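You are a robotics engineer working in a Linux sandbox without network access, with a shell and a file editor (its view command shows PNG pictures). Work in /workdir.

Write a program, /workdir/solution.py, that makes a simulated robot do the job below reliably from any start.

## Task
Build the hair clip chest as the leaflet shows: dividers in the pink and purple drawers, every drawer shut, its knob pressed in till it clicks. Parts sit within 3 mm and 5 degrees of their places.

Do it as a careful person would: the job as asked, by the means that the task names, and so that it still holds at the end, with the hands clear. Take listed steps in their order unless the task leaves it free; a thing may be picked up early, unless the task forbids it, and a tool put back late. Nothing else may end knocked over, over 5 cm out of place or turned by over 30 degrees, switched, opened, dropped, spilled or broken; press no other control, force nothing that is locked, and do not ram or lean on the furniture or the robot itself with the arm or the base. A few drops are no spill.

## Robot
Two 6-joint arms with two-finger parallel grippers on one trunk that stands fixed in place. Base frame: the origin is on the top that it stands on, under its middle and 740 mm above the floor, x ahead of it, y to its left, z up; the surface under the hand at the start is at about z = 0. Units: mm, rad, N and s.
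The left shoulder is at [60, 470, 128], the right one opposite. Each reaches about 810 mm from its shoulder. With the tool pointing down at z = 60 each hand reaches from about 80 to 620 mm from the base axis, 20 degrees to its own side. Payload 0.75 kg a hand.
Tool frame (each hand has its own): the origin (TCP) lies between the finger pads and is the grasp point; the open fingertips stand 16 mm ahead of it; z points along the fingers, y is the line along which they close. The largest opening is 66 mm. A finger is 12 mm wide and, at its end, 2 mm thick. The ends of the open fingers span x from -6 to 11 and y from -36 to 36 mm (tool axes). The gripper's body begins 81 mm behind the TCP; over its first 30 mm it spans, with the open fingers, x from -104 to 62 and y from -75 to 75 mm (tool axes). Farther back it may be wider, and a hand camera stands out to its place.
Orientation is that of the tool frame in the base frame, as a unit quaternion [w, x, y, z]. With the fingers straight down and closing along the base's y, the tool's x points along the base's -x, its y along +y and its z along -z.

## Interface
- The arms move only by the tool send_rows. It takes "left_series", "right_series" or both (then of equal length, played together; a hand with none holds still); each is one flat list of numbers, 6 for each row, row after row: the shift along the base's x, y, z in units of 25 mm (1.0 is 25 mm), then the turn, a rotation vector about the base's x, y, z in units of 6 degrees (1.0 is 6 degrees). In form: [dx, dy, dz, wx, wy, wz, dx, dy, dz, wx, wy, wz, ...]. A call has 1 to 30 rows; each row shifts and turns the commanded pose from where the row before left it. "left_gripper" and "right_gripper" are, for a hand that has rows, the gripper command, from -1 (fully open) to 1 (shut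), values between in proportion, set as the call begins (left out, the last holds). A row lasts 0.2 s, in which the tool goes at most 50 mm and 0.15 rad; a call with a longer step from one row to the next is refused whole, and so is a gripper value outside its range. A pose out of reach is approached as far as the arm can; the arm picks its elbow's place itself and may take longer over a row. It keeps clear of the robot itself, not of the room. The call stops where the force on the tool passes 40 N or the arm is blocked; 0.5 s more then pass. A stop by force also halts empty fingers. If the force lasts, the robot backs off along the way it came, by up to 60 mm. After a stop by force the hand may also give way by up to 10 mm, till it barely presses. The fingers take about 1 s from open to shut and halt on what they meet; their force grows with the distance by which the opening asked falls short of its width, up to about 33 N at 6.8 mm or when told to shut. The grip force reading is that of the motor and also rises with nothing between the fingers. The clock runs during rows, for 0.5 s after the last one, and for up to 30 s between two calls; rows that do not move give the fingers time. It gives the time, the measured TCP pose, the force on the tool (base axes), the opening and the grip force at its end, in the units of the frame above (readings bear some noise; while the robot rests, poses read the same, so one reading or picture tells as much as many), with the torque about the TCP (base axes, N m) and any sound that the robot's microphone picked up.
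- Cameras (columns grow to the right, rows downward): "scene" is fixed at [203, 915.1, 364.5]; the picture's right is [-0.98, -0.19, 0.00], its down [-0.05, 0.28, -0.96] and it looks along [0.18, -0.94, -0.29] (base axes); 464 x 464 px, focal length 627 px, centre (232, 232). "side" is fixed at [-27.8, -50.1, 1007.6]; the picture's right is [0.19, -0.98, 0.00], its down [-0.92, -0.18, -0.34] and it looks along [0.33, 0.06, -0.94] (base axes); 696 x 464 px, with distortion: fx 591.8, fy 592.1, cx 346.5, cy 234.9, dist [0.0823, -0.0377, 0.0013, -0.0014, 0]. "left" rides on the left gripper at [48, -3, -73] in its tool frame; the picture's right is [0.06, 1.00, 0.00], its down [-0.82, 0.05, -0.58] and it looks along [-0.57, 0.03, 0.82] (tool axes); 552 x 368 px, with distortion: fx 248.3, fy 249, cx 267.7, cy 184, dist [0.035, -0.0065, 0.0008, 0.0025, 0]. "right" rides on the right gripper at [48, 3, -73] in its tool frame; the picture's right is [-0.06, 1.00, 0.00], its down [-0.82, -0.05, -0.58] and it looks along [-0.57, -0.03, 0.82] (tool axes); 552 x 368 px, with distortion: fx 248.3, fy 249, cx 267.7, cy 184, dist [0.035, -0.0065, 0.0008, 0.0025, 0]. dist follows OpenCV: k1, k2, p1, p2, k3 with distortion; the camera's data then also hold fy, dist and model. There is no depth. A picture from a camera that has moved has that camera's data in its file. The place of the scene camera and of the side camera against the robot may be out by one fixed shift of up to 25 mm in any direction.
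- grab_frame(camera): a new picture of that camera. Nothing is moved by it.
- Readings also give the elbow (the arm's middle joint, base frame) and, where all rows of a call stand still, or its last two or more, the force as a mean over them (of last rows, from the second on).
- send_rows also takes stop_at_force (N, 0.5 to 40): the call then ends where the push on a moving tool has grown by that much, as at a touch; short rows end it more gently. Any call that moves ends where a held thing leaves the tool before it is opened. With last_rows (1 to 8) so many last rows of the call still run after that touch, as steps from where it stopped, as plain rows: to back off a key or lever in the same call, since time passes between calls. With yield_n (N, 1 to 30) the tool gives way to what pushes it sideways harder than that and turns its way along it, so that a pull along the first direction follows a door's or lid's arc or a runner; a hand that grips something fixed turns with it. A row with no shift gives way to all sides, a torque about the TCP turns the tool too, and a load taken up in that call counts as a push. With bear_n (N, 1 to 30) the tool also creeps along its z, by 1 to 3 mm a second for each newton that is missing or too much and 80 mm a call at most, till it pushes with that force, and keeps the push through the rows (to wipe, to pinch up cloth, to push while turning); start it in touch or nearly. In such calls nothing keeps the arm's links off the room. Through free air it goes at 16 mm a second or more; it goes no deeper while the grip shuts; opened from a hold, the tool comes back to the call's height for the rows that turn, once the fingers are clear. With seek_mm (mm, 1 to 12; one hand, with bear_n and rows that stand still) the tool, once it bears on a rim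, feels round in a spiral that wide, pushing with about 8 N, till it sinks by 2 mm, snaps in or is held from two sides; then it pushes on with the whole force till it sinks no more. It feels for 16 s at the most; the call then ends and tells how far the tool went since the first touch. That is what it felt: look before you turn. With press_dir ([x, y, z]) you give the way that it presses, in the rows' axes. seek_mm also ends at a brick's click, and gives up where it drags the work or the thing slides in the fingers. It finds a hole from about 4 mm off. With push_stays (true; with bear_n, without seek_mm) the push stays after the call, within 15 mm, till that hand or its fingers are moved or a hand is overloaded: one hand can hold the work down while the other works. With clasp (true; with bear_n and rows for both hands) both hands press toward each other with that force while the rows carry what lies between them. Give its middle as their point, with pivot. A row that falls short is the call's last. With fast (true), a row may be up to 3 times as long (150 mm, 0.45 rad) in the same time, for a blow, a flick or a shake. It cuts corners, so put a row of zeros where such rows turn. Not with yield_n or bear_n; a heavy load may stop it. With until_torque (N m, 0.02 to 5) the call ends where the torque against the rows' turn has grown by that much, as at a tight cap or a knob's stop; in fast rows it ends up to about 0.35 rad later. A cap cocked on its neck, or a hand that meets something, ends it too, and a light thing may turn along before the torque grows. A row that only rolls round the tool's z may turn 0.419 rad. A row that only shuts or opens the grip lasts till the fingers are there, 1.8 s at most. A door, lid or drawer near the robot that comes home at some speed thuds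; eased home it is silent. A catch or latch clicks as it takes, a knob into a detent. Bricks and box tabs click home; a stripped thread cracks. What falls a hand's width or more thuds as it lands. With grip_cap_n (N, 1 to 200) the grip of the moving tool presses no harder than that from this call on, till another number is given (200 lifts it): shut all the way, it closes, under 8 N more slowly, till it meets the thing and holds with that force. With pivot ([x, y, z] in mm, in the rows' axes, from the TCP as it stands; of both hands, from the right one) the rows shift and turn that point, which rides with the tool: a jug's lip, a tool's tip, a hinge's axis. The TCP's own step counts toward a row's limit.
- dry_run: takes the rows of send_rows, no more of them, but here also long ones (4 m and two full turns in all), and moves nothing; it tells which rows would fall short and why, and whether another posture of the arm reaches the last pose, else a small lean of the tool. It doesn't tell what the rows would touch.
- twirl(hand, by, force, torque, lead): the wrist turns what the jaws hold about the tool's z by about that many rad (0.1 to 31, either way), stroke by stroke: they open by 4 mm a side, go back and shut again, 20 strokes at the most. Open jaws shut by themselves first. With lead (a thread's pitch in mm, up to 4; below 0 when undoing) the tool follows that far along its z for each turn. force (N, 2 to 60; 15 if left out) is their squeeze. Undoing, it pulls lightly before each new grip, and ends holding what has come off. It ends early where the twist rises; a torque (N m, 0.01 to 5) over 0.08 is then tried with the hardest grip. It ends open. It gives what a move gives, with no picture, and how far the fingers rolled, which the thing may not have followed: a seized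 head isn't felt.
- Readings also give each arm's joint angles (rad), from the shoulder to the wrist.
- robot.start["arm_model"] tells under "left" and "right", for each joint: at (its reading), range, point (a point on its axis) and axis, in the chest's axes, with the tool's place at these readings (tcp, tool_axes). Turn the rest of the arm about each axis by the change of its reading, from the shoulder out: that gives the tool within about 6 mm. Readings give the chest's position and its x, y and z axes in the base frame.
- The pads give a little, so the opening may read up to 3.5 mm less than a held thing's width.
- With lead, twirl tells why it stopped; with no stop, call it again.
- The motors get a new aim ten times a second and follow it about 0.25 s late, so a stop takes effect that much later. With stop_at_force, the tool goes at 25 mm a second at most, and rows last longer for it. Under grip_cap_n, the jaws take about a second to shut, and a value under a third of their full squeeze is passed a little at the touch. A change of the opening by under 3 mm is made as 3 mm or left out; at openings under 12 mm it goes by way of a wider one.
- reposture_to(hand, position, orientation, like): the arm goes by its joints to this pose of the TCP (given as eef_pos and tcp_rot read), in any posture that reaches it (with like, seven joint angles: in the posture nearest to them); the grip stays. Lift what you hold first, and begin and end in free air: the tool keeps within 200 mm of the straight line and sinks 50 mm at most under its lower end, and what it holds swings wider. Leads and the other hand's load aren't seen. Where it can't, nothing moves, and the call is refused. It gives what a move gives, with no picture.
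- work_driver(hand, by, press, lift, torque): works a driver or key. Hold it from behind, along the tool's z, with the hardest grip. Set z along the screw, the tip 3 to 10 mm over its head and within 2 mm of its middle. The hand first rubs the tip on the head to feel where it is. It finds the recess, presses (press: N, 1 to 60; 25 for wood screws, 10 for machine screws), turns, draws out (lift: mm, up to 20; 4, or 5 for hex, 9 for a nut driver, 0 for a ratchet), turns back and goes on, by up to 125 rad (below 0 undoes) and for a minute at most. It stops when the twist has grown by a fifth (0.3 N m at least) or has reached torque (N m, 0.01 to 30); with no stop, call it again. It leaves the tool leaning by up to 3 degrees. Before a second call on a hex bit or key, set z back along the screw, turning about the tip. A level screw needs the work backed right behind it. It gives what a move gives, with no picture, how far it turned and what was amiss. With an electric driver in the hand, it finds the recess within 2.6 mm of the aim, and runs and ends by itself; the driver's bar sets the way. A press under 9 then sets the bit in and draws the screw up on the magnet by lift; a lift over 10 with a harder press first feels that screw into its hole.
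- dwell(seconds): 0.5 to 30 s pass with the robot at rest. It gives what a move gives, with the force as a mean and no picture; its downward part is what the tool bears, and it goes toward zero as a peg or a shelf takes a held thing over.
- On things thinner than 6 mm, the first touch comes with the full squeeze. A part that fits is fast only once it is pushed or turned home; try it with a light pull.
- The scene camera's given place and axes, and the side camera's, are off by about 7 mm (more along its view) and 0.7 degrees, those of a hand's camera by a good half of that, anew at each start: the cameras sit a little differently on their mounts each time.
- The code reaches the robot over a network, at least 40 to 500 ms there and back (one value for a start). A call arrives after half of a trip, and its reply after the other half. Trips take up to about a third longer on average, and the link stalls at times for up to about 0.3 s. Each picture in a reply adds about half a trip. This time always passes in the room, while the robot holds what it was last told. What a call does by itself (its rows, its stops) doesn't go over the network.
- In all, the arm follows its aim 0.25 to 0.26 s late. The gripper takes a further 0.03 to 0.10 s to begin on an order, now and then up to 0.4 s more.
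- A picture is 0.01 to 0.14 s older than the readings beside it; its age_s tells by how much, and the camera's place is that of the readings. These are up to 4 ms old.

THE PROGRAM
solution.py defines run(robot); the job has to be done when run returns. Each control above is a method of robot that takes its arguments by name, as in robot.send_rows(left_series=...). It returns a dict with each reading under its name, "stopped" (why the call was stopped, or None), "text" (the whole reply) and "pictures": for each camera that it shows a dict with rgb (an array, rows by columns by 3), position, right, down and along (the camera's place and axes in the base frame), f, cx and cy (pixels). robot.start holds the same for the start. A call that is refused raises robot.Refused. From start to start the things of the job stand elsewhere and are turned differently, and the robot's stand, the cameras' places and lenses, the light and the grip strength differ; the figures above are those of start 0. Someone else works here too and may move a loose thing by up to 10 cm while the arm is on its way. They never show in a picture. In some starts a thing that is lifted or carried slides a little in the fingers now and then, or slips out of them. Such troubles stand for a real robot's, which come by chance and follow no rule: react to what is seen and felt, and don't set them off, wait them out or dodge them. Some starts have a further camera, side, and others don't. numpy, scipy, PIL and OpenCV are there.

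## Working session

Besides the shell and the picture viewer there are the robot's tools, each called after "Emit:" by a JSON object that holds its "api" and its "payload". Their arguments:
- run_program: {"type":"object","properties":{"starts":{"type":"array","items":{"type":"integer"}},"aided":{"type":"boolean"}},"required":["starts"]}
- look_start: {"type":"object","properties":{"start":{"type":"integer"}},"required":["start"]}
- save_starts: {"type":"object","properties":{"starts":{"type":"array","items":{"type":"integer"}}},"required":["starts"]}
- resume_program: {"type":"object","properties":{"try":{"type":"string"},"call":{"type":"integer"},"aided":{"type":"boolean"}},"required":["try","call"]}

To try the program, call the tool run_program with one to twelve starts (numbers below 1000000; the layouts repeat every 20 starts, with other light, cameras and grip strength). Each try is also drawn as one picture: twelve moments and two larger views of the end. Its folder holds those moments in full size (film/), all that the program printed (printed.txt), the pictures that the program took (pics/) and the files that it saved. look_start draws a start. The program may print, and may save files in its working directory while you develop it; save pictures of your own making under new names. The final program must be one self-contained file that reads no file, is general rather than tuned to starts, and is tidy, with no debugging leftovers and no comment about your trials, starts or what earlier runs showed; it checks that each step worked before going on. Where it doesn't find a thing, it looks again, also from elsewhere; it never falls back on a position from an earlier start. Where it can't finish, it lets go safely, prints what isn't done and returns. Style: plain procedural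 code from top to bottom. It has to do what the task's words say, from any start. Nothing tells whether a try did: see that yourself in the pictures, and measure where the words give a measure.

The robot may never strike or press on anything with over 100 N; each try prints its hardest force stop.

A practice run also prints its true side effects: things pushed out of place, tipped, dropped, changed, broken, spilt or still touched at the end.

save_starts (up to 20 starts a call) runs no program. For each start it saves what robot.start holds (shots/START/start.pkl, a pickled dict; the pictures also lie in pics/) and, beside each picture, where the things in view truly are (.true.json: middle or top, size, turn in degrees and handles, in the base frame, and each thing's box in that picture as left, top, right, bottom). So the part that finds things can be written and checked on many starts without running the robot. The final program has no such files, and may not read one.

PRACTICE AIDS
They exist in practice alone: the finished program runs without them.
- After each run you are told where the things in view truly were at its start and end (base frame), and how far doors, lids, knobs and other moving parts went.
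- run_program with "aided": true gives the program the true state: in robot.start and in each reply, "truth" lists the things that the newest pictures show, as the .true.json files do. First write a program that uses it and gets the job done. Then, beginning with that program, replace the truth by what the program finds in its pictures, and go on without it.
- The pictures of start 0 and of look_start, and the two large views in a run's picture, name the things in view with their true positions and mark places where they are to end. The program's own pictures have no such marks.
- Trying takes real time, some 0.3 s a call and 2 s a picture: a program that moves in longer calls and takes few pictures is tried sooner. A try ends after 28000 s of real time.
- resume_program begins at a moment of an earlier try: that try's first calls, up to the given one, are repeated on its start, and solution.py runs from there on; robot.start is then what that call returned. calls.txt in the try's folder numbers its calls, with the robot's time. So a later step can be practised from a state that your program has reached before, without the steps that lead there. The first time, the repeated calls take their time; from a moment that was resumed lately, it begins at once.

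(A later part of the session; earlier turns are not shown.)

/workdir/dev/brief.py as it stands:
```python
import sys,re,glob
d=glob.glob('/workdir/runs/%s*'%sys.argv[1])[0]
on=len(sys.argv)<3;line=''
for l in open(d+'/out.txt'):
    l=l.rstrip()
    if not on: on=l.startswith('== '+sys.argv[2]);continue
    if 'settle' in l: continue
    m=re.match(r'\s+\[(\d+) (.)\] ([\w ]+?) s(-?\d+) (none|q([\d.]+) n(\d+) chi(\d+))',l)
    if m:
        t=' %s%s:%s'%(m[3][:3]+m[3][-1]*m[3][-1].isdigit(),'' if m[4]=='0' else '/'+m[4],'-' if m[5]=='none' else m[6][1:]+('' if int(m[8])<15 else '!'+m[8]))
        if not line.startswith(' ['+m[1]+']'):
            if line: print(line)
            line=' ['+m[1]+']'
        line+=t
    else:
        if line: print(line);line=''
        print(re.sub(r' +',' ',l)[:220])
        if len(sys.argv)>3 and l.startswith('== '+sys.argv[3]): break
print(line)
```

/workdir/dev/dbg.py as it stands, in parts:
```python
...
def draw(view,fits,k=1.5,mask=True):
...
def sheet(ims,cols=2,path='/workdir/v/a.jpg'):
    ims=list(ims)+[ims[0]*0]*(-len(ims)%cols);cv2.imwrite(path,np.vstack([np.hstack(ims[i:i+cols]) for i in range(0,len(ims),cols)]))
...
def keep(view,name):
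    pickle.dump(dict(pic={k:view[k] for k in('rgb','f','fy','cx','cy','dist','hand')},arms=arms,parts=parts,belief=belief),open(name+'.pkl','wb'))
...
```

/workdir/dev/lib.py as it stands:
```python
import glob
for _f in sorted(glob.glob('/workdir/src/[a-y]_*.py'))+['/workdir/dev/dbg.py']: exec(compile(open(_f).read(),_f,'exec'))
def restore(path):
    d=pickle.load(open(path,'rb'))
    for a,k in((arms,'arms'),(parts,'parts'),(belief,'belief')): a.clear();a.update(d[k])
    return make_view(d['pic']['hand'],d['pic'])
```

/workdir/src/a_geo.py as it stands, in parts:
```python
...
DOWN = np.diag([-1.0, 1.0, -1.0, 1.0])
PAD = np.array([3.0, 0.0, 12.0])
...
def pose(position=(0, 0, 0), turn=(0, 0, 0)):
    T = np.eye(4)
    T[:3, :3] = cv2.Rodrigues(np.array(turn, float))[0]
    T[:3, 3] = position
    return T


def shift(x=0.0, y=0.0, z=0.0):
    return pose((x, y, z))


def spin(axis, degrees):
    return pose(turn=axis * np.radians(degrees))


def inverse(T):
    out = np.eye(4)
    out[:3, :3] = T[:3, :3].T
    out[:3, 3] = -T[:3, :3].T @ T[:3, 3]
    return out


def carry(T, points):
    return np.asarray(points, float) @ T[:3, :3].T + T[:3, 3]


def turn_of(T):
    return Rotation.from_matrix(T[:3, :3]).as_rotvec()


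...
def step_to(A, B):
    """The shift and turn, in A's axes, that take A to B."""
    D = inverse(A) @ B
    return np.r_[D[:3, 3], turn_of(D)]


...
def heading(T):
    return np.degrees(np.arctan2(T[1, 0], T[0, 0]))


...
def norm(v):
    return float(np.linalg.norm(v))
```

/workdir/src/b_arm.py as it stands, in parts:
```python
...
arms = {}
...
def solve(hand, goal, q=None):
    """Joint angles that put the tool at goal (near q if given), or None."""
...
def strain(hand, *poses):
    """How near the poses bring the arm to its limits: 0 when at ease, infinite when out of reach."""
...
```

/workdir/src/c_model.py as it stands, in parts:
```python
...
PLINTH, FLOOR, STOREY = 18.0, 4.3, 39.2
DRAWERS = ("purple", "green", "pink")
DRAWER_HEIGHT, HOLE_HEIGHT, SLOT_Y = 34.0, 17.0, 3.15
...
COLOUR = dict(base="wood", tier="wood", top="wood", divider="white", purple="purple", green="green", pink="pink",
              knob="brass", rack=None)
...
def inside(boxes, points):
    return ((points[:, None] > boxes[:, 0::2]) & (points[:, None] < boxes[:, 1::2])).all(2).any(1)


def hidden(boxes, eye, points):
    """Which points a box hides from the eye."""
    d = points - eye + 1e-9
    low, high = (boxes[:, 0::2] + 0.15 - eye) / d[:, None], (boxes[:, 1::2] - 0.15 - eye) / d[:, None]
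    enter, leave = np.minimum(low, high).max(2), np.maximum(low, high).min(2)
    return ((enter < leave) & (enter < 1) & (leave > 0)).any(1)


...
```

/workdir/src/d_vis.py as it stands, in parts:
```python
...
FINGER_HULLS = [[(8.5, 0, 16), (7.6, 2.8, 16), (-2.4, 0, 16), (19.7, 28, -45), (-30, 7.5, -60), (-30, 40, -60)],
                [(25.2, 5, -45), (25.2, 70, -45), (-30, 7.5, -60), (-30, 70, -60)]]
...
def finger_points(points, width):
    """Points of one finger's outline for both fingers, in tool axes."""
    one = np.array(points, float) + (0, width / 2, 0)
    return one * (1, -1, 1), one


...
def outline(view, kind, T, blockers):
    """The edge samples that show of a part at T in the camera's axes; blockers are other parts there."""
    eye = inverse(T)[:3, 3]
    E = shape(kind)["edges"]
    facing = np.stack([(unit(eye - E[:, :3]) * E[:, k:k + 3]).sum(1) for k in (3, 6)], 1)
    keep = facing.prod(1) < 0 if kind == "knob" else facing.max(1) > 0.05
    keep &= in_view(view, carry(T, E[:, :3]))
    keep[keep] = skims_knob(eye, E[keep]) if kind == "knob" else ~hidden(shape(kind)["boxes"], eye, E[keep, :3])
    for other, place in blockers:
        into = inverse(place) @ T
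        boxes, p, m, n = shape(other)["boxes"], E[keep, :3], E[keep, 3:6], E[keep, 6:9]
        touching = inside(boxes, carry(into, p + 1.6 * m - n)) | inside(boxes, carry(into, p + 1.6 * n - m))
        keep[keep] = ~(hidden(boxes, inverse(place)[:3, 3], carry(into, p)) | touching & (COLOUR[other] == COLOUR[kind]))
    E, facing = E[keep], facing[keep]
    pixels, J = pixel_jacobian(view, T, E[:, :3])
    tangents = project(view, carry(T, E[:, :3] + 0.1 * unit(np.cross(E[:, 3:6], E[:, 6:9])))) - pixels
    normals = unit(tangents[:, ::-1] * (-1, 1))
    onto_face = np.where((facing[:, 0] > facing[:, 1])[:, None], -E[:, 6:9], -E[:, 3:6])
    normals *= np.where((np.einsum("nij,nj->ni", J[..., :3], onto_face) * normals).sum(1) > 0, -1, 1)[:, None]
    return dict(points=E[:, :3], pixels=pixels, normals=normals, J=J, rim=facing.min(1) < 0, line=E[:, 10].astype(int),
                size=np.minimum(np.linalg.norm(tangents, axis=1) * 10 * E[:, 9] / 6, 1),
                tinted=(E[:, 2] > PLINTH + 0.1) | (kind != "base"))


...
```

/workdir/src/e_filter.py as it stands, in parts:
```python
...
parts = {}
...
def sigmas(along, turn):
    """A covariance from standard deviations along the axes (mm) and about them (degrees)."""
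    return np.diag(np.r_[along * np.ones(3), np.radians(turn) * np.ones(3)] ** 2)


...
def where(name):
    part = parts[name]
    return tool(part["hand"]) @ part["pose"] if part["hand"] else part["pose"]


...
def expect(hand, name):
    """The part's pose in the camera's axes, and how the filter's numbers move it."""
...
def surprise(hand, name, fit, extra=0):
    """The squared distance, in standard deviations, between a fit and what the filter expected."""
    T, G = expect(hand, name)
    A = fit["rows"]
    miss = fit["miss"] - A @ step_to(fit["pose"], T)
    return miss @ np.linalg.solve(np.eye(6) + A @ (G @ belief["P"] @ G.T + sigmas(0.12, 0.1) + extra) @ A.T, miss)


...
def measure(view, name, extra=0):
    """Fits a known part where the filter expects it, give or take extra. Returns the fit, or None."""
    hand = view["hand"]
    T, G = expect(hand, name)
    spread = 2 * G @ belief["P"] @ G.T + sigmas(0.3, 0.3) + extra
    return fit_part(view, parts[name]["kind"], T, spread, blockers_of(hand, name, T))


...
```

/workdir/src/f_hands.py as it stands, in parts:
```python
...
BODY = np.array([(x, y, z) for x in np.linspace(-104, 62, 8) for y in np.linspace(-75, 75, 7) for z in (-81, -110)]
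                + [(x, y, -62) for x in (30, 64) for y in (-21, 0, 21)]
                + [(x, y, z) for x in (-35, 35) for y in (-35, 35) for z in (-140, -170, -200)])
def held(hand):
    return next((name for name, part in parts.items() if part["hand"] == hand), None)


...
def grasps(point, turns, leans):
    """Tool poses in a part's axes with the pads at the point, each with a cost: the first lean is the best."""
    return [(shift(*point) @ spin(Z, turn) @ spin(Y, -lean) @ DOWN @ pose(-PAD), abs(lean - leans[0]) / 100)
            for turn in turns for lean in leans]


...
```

View /workdir/v/a.jpg

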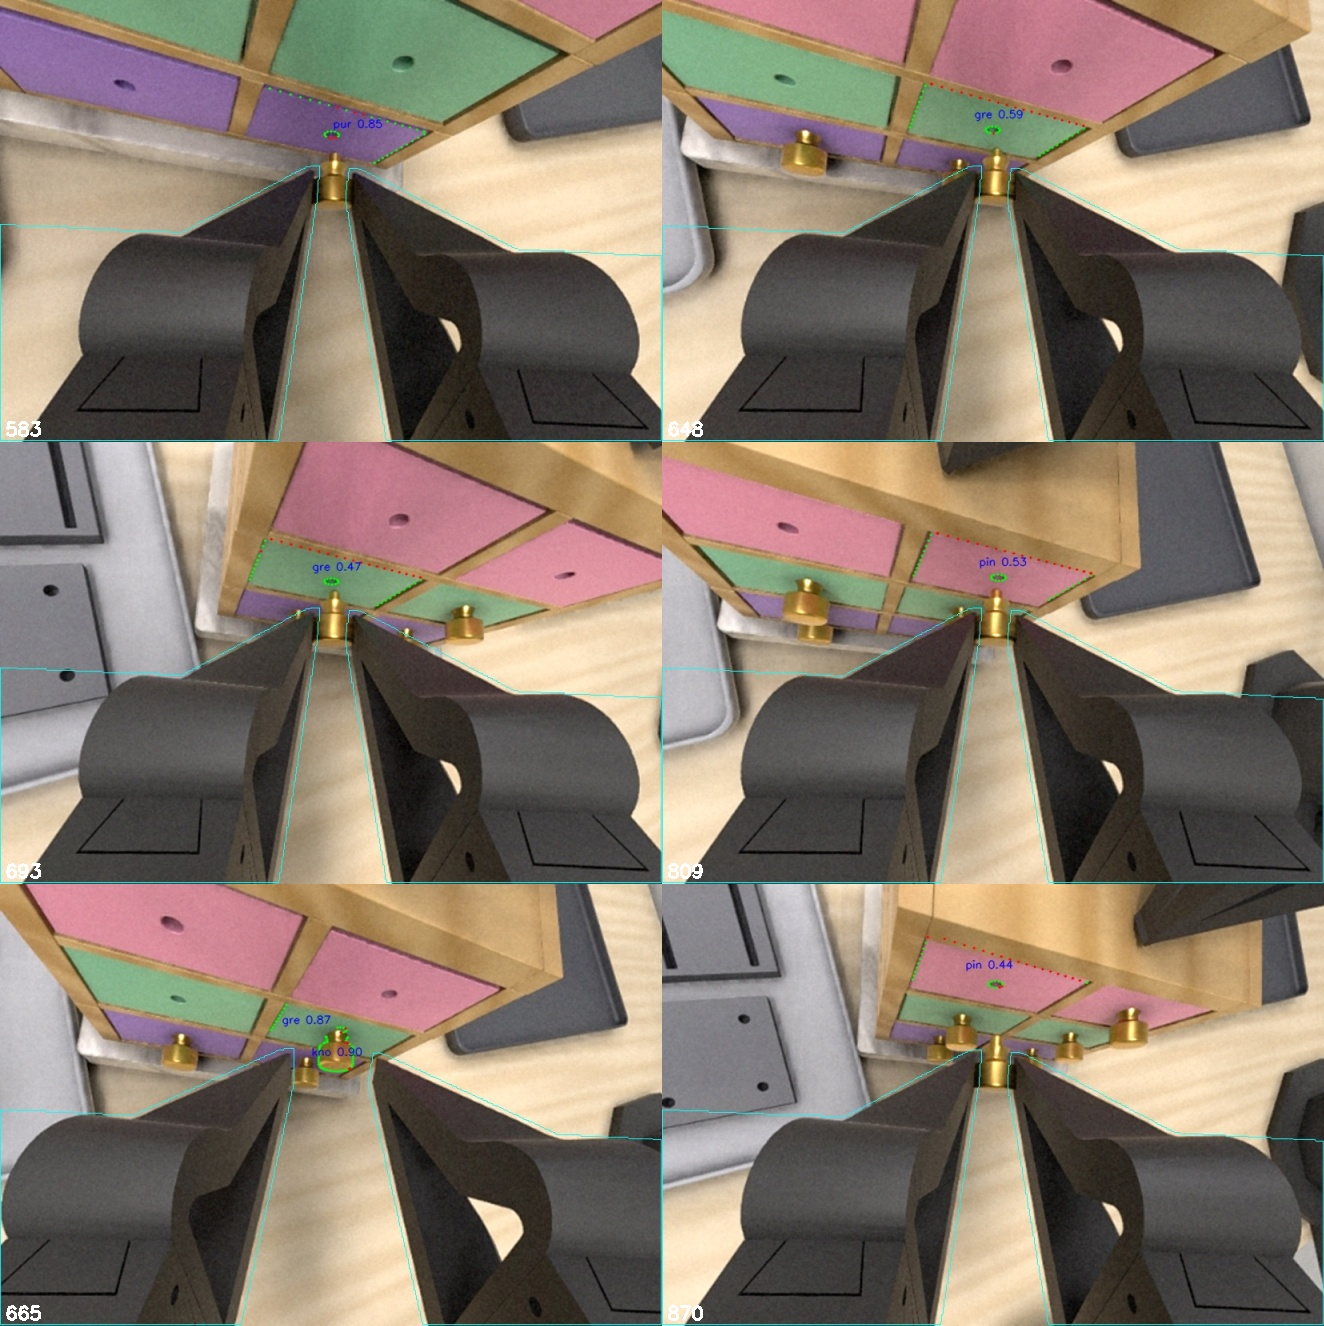

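```bash
cd /workdir && cp -r src src_029 && python3 - <<'E'
import re
p='src/d_vis.py';s=open(p).read()
old="""        touching = inside(boxes, carry(into, p + 1.6 * m - n)) | inside(boxes, carry(into, p + 1.6 * n - m))
        keep[keep] = ~(hidden(boxes, inverse(place)[:3, 3], carry(into, p)) | touching & (COLOUR[other] == COLOUR[kind]))
"""
new="""        gone = hidden(boxes, inverse(place)[:3, 3], carry(into, p))
        if COLOUR[other] == COLOUR[kind]:
            gone |= inside(boxes, carry(into, p + 1.6 * m - n)) | inside(boxes, carry(into, p + 1.6 * n - m))
        elif kind in DRAWERS:
            gone |= inside(boxes, carry(into, p + (0, 1.5, 4)))
        keep[keep] = ~gone
"""
assert old in s;open(p,'w').write(s.replace(old,new))
E
cat > dev/k4.py <<'E'
exec(open('/workdir/dev/lib.py').read())
ims=[]
for n,d,st in ((583,'purple 2','base'),(648,'green 2','tier 1'),(693,'green 1','tier 1'),(809,'pink 2','tier 2'),(665,'green 2','tier 1'),(870,'pink 1','tier 2'),(720,'green 1','tier 1'),(848,'pink 2','tier 2')):
    v=restore('/workdir/runs/029_start10/%04d.pkl'%n);F=[]
    for name in [d,st,'tier 2' if st=='tier 1' else 'top' if st=='tier 2' else 'tier 1']+([held('left')] if held('left') else []):
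        f=measure(v,name);F.append(f)
        print(n,name,'none' if not f else 'q%.2f n%d chi%.0f'%(f['quality'],f['support'],surprise('left',name,f)),step_to(expect('left',name)[0],f['pose'])*[1,1,1,57,57,57] if f else '')
    ims.append(draw(v,F,2.4,False)[:520,200:1100])
sheet(ims[:6])
E
python3 dev/k4.py
```

```text
583 purple 2 q0.73 n15 chi2 [-0.05 -0.18  0.51  0.21  0.17 -0.08]
583 base q0.59 n67 chi24 [-0.33  1.48  1.64  1.05 -0.06 -0.15]
583 tier 1 q0.83 n88 chi6 [-0.37  0.45  0.88  0.91 -0.38 -0.04]
583 knob 1 q0.80 n10 chi1 [ 0.14 -0.33 -0.1  -0.18  0.49 -0.08]
648 green 2 q0.93 n19 chi2 [ 0.27  0.24  0.15  0.19 -0.24 -0.08]
648 tier 1 q0.72 n80 chi3 [-0.34  0.19  0.58  0.48 -0.08  0.03]
648 tier 2 q0.75 n81 chi7 [ 0.05 -0.35  0.56  0.63 -0.23  0.31]
648 knob 3 q0.74 n10 chi0 [ 0.35 -0.11 -0.07  0.15 -0.39  0.03]
693 green 1 q0.90 n17 chi2 [ 0.1  -0.03 -0.33  0.11 -0.14 -0.03]
693 tier 1 q0.78 n81 chi3 [ 0.03  0.06 -0.02  0.44 -0.16 -0.08]
693 tier 2 q0.68 n88 chi9 [ 0.4  -0.68  0.52  0.52 -0.44  0.08]
693 knob 4 q0.76 n10 chi2 [ 0.28 -0.19  0.09  0.67 -0.77  0.22]
809 pink 2 q0.89 n11 chi4 [ 0.39 -0.16 -0.22  0.14 -0.12  0.15]
809 tier 2 q0.82 n90 chi6 [-0.6   0.56 -0.2   0.47  0.32  0.28]
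809 top q0.91 n79 chi18 [ 1.42  1.27 -1.88  1.61  0.15  0.43]
809 knob 4 q0.57 n7 chi1 [-0.03 -0.33  0.1   0.38  0.32  0.14]
665 green 2 q0.86 n6 chi6 [ 0.67  0.38  1.16 -0.03 -0.13  0.09]
665 tier 1 q0.73 n77 chi2 [-0.32  0.23  0.1   0.31 -0.16  0.01]
665 tier 2 q0.76 n97 chi11 [-0.22 -0.48  0.67  0.51 -0.06  0.48]
870 pink 1 q0.90 n11 chi4 [ 0.94 -0.07 -0.13  0.06 -0.23  0.09]
870 tier 2 q0.82 n91 chi8 [-0.05  0.31  0.17  0.51 -0.06  0.36]
870 top q0.81 n79 chi16 [ 0.32  0.27 -0.39  1.54 -0.58  0.25]
870 knob 5 q0.79 n11 chi4 [ 0.03 -0.04 -1.3   0.84  2.03  0.18]
720 green 1 q0.96 n12 chi4 [ 0.56  0.27  0.05 -0.   -0.26  0.12]
720 tier 1 q0.74 n83 chi5 [ 0.52  0.32  0.76  0.42 -0.22 -0.12]
720 tier 2 q0.68 n85 chi10 [ 0.59 -0.25  0.9   0.65 -0.21  0.19]
720 knob 4 q0.79 n10 chi1 [ 0.25 -0.34  0.09 -0.31  0.86 -0.1 ]
848 pink 2 q0.85 n15 chi10 [ 0.33  0.63  0.86 -0.27 -0.31  0.33]
848 tier 2 q0.72 n78 chi21 [-0.15  1.54  0.65  0.63 -0.59  0.38]
848 top q0.84 n83 chi29 [ 0.94  1.81 -0.67  1.72 -0.23  0.83]
```

View /workdir/v/a.jpg

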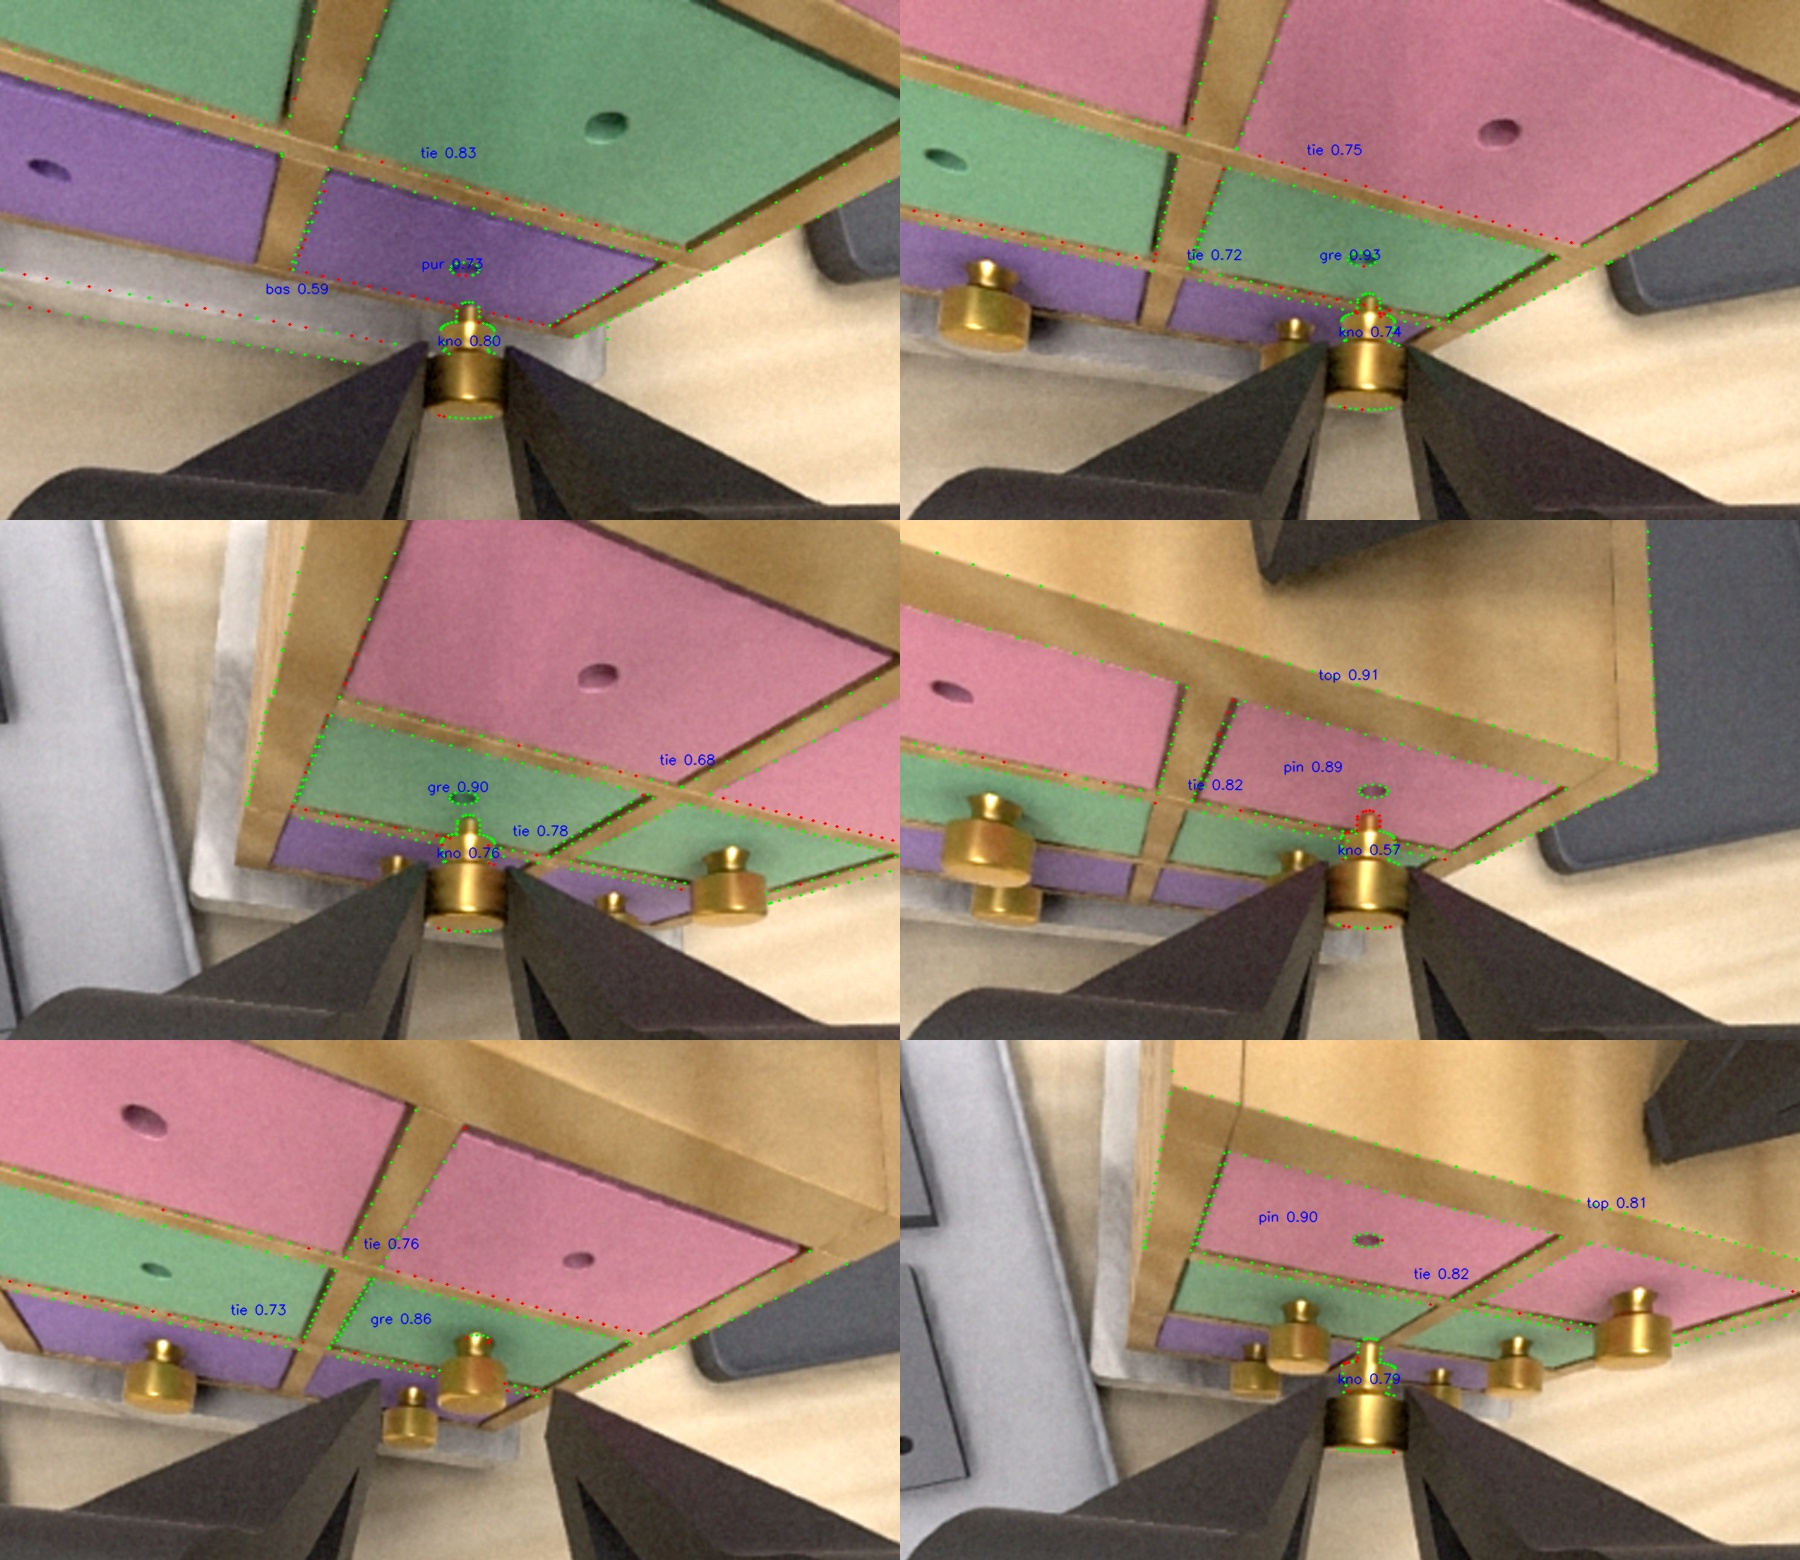

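```bash
cd /workdir && python3 dev/brief.py 030_start17 | grep -B1 -A1 "home seen" | cut -c1-120; cat > dev/k5.py <<'E'
exec(open('/workdir/dev/lib.py').read())
ims=[]
for n in map(int,sys.argv[1:]):
    v=restore('/workdir/runs/030_start17/%04d.pkl'%n);F=[]
    for name in ['base','tier 1','purple 1','purple 2']:
        f=measure(v,name,sigmas(1,.5));F.append(f)
    D=inverse(F[0]['pose']@shift(z=STOREY+PLINTH))@F[1]['pose']
    print(n,[round(f['quality'],2) for f in F if f],D[:3,3],turn_of(D)*57.3)
    ims.append(draw(v,F[:2],3,False)[:700,200:1500])
sheet(ims[:2],1)
E
python3 dev/k5.py 247 198
```

```text
 moved tier 1 0
 home seen [7.27 1.14 3.98] [-0.04 -1.7 -0.34]
 lifted [ 8.75 2.04 24.77] [ 0.67 -1.21 -0.03]
--
 moved tier 1 1
 home seen [6.74 1.12 3.36] [-0.27 -2.32 -0.42]
 lifted [ 6.46 1.98 25.25] [ 0.64 -1.37 0.18]
--
 moved tier 1 0
 home seen [0.53 0.43 0.37] [-0.49 0.02 -0.01]
 lifted [ 0.49 -0.18 12.14] [-0.15 -0.33 -0.05]
--
 [262] bas:.71 tie1:.74!17
 home seen [ 2.62 -0.21 5.6 ] [ 0.16 -0.31 0.28]
 lifted [ 2. 0.08 13.77] [ 0.08 -0.01 0.35]
--
 moved tier 1 2
 home seen [0.22 0.4 3.58] [-3.93 -0.04 -0.02]
 lifted [ 0.82 0.14 10.64] [-0.15 -0.3 -0. ]
247 [np.float64(0.7), np.float64(0.72), np.float64(0.81), np.float64(0.93)] [0.13 0.62 0.7 ] [-0.94 -0.09 -0.04]
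198 [np.float64(0.69), np.float64(0.73), np.float64(0.66), np.float64(0.86)] [1.49 4.39 9.79] [ 0.14 -0.09  0.3 ]
```

View /workdir/v/a.jpg

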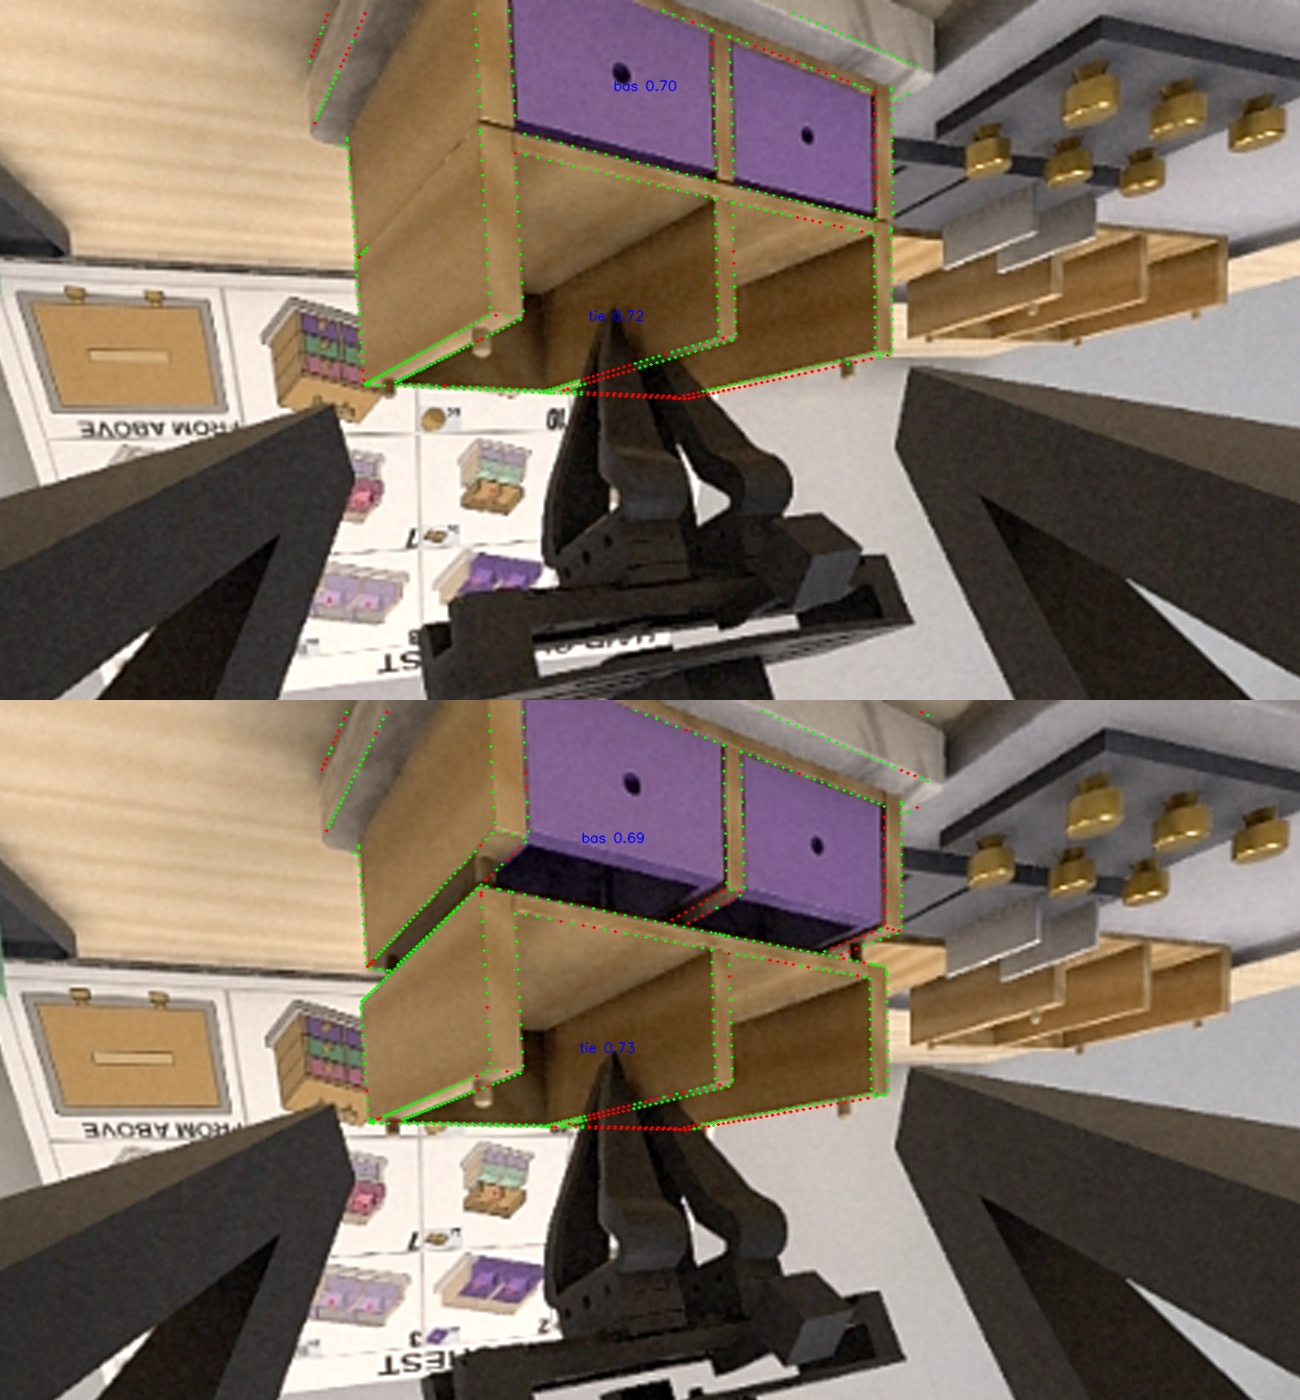

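```bash
cd /workdir && cat > dev/p4.py <<'E'
exec(open('/workdir/dev/lib.py').read())
restore('/workdir/runs/029_start10/0583.pkl')
for a in arms.values(): a['offset']*=0;a['flex']*=0;a['local']*=0
def watch_pose(T,azimuth,lean,distance):
    return T@spin(Z,180-azimuth)@spin(Y,-lean)@DOWN@pose(-PAD)@shift(x=18,z=-distance)
def gap(A,B):
    return np.linalg.norm(carry(A,np.vstack([BODY,*finger_points(FINGER_HULLS[0],66)]))[:,None]-carry(B,BODY),axis=2).min()
def pole(T):
    p=carry(T,BODY);return np.linalg.norm(p[:,:2],axis=1).min()
def report(x,y,h):
    B=shift(x,y)@spin(Z,h);out={}
    S=[B@shift(z=PLINTH+STOREY*k) for k in range(4)]
    def best(hand,options,*pl): return min(c+strain(hand,*[T@G for T in pl]) for G,c in options)
    D=[s@shift(31.5*side,-2,3.5) for s in (S[0],S[2]) for side in (-1,1)]
    out['drawer']=max(best('right',grasps((0,-34,18),(90,),(0,10,-10,20)),d@shift(0,-125,20),d@shift(0,-30)) for d in D)
    tip=shift(0,-47,17)@spin(Z,90)@spin(Y,-25)@DOWN@shift(2.3,0,-15.5)
    out['shut']=max(strain('right',d@tip) for d in D)
    out['div']=max(best('left',grasps((0,0,25),(90,),(0,10,20,30)),d@shift(z=12),d@shift(z=56)) for d in D)
    out['tier']=max(best('left',grasps((0,0,STOREY-14),(90,),(0,10,20,30)),s,s@shift(z=45)) for s in S[1:3])
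    out['top']=best('left',grasps((0,0,30),(180,),(-20,-30)),S[3],S[3]@shift(z=45))
    K=[d@shift(0,-47,HOLE_HEIGHT)@spin(X,90)@spin(Z,-70) for d in D];G=grasps((0,0,16),(0,),(45,))[0][0]
    out['knob']=max(strain('left',k@G,k@shift(z=18)@G,k@G@shift(z=-28)) for k in K)
    out['pole']=min(pole(T) for k in K for T in (k@shift(z=18)@G,k@G@shift(z=-28)))
    out['hold']=strain('right',S[3]@shift(0,-24,10)@spin(Z,90)@spin(X,25)@spin(Y,15)@DOWN@shift(2.3,0,-15.5))
    print(x,y,h,' '.join('%s %.2f'%kv for kv in out.items()))
    Gs=[grasps((0,0,STOREY-14),(90,),(10,))[0][0]]*2+[grasps((0,0,30),(180,),(-20,))[0][0]]
    for az in (-30,-15,45,55,65):
        print('     az',az,' '.join('%.2f/%d'%(strain('right',W,W@shift(z=-50)),gap(W,s@shift(z=6)@G)) for s,G in zip(S[1:],Gs) for W in [watch_pose(s@shift(z=5),az,60,170)]),end='')
    print()
for x,y,h in ((318,0,-90),(318,-35,-90),(318,-60,-90),(318,-60,-100),(318,-65,-110),(318,-80,-100),(330,-65,-95),(318,50,-90),(380,0,-90),(270,0,-90)): report(x,y,h)
E
python3 dev/p4.py
```

```text
318 0 -90 drawer 0.02 shut 0.00 div 0.32 tier 0.13 top 0.00 knob 0.00 pole 58.52 hold 0.00
     az -30 0.00/76 0.00/76 0.00/115     az -15 0.00/86 0.00/86 0.00/125     az 45 inf/65 inf/65 inf/104     az 55 0.00/59 0.27/59 inf/100     az 65 0.00/62 0.00/62 0.00/100
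318 -35 -90 drawer 0.00 shut 0.00 div inf tier 0.31 top 0.02 knob 0.00 pole 57.78 hold 0.00
     az -30 0.00/76 0.00/76 0.00/115     az -15 0.00/86 0.00/86 0.00/125     az 45 inf/65 inf/65 inf/104     az 55 0.61/59 inf/59 inf/100     az 65 0.00/62 0.00/62 0.04/100
318 -60 -90 drawer 0.00 shut 0.00 div inf tier 0.93 top 0.10 knob 0.00 pole 57.26 hold 0.00
     az -30 0.00/76 0.00/76 0.01/115     az -15 0.00/86 0.00/86 0.00/125     az 45 inf/65 inf/65 inf/104     az 55 inf/59 inf/59 inf/100     az 65 0.00/62 0.13/62 0.60/100
318 -60 -100 drawer 0.00 shut 0.00 div inf tier 0.37 top 0.10 knob 0.00 pole 64.98 hold 0.00
     az -30 0.00/76 0.00/76 0.00/115     az -15 0.02/86 0.03/86 0.06/125     az 45 inf/65 inf/65 inf/104     az 55 0.00/59 0.13/59 0.60/100     az 65 0.00/62 0.00/62 0.00/100
318 -65 -110 drawer 0.00 shut 0.00 div inf tier 0.30 top 0.30 knob 0.02 pole 66.32 hold 0.00
     az -30 0.01/76 0.01/76 0.02/115     az -15 0.10/86 0.23/86 0.37/125     az 45 0.00/65 0.22/65 0.84/104     az 55 0.00/59 0.00/59 0.00/100     az 65 0.00/62 0.00/62 0.00/100
318 -80 -100 drawer 0.00 shut 0.00 div inf tier inf top 0.27 knob 0.00 pole 69.43 hold 0.00
     az -30 0.00/76 0.00/76 0.00/115     az -15 0.04/86 0.05/86 0.07/125     az 45 inf/65 inf/65 inf/104     az 55 0.08/59 0.70/59 inf/100     az 65 0.00/62 0.00/62 0.00/100
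330 -65 -95 drawer 0.00 shut 0.00 div inf tier 0.92 top 0.12 knob 0.00 pole 73.73 hold 0.00
     az -30 0.00/76 0.00/76 0.00/115     az -15 0.00/86 0.01/86 0.02/125     az 45 inf/65 inf/65 inf/104     az 55 0.62/59 inf/59 inf/100     az 65 0.00/62 0.00/62 0.03/100
318 50 -90 drawer 1.15 shut 0.43 div 0.10 tier 0.00 top 0.00 knob 0.00 pole 64.47 hold 0.00
     az -30 0.00/76 0.00/76 0.00/115     az -15 0.00/86 0.00/86 0.00/125     az 45 0.03/65 0.46/65 inf/104     az 55 0.00/59 0.00/59 0.00/100     az 65 0.00/62 0.00/62 0.00/100
380 0 -90 drawer 0.20 shut 0.00 div 0.88 tier 0.30 top 0.07 knob 0.00 pole 119.44 hold 0.00
     az -30 0.00/76 0.00/76 0.03/115     az -15 0.00/86 0.00/86 0.00/125     az 45 inf/65 inf/65 inf/104     az 55 0.02/59 0.43/59 inf/100     az 65 0.00/62 0.00/62 0.00/100
270 0 -90 drawer 0.00 shut 0.00 div 0.25 tier 0.01 top 0.00 knob 0.00 pole 17.67 hold 0.00
     az -30 0.00/76 0.00/76 0.00/115     az -15 0.00/86 0.00/86 0.00/125     az 45 inf/65 inf/65 inf/104     az 55 0.00/59 0.04/59 0.28/100     az 65 0.00/62 0.00/62 0.00/100
```

```bash
cd /workdir && cat > dev/p5.py <<'E'
exec(open('/workdir/dev/lib.py').read())
restore('/workdir/runs/029_start10/0583.pkl')
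print(where('base')[:3,3],heading(where('base')),arms['left']['limits'].T,arms['left']['offset'],arms['left']['flex'])
for a in arms.values(): a['offset']*=0;a['flex']*=0;a['local']*=0
for x,y,h in ((318,0,-90),(318,-45,-105),(318,-65,-110),(318,-65,-120),(305,-65,-120),(318,-75,-130)):
    B=shift(x,y)@spin(Z,h);d=B@shift(z=PLINTH+2*STOREY)@shift(31.5,-2,3.5)
    for z in (20,56):
        print(x,y,h,z,[ (lean,None if q is None else tuple(q[[2,4]].round(2).tolist())) for lean in (-30,-15,0,15,30,45) for q in [solve('left',d@shift(z=z)@grasps((0,0,25),(90,),(lean,))[0][0])]])
for n in parts:
    if 'origin' in parts[n]: print(n,parts[n]['origin'][:3,3],round(heading(parts[n]['origin'])))
E
python3 dev/p5.py; ls runs/029_start17 | grep -v '^[0-9]\{4\}\.\|cp_' 
```

```text
[310.56 -43.69   0.66] -107.79629114069994 [[-3.05 -1.82  0.03 -3.05 -1.83 -3.05]
 [ 3.05  1.22  3.11  3.05  2.2   3.05]] [ 0.01  0.   -0.   -0.03  0.02  0.02] [0.   0.   0.   0.   0.01 0.  ]
318 0 -90 20 [(-30, None), (-15, None), (0, None), (15, (0.72, 1.59)), (30, (0.96, 1.41)), (45, (1.14, 1.31))]
318 0 -90 56 [(-30, None), (-15, None), (0, None), (15, (0.48, 1.77)), (30, (0.83, 1.52)), (45, (1.04, 1.39))]
318 -45 -105 20 [(-30, None), (-15, None), (0, None), (15, None), (30, (0.83, 1.34)), (45, (1.1, 1.14))]
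318 -45 -105 56 [(-30, None), (-15, None), (0, None), (15, None), (30, (0.67, 1.47)), (45, (1.01, 1.22))]
318 -65 -110 20 [(-30, None), (-15, None), (0, None), (15, None), (30, (0.72, 1.35)), (45, (1.05, 1.1))]
318 -65 -110 56 [(-30, None), (-15, None), (0, None), (15, None), (30, (0.51, 1.5)), (45, (0.95, 1.18))]
318 -65 -120 20 [(-30, None), (-15, None), (0, None), (15, None), (30, (0.9, 1.21)), (45, (1.22, 0.92))]
318 -65 -120 56 [(-30, None), (-15, None), (0, None), (15, None), (30, (0.76, 1.33)), (45, (1.13, 1.0))]
305 -65 -120 20 [(-30, None), (-15, None), (0, None), (15, None), (30, (0.93, 1.2)), (45, (1.24, 0.93))]
305 -65 -120 56 [(-30, None), (-15, None), (0, None), (15, None), (30, (0.79, 1.32)), (45, (1.15, 1.01))]
318 -75 -130 20 [(-30, None), (-15, None), (0, None), (15, None), (30, (0.95, 1.12)), (45, (1.29, 0.77))]
318 -75 -130 56 [(-30, None), (-15, None), (0, None), (15, None), (30, (0.82, 1.24)), (45, (1.21, 0.86))]
base [394.72 -76.6    0.13] -168
tier 1 [306.2  293.81   5.07] -91
tier 2 [437.93 291.83   5.27] -91
top [450.14 135.29   4.67] -91
purple 1 [ 320.69 -267.62    3.16] -91
purple 2 [ 438.43 -355.6     2.28] -91
green 1 [ 438.84 -259.98    2.17] -90
green 2 [ 318.91 -432.78    2.99] -90
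pink 1 [ 319.02 -345.75    3.38] -90
pink 2 [ 439.06 -432.51    1.94] -90
divider 1 [363.16 190.86   5.38] 179
divider 2 [363.24 156.17   5.68] -1
divider 3 [361.34  86.28   5.51] 179
divider 4 [363.25 119.51   4.94] 179
knob 1 [270.77  99.94   5.46] -111
calls.txt
film
film.png
out.txt
pics
printed.txt
solution.py
```

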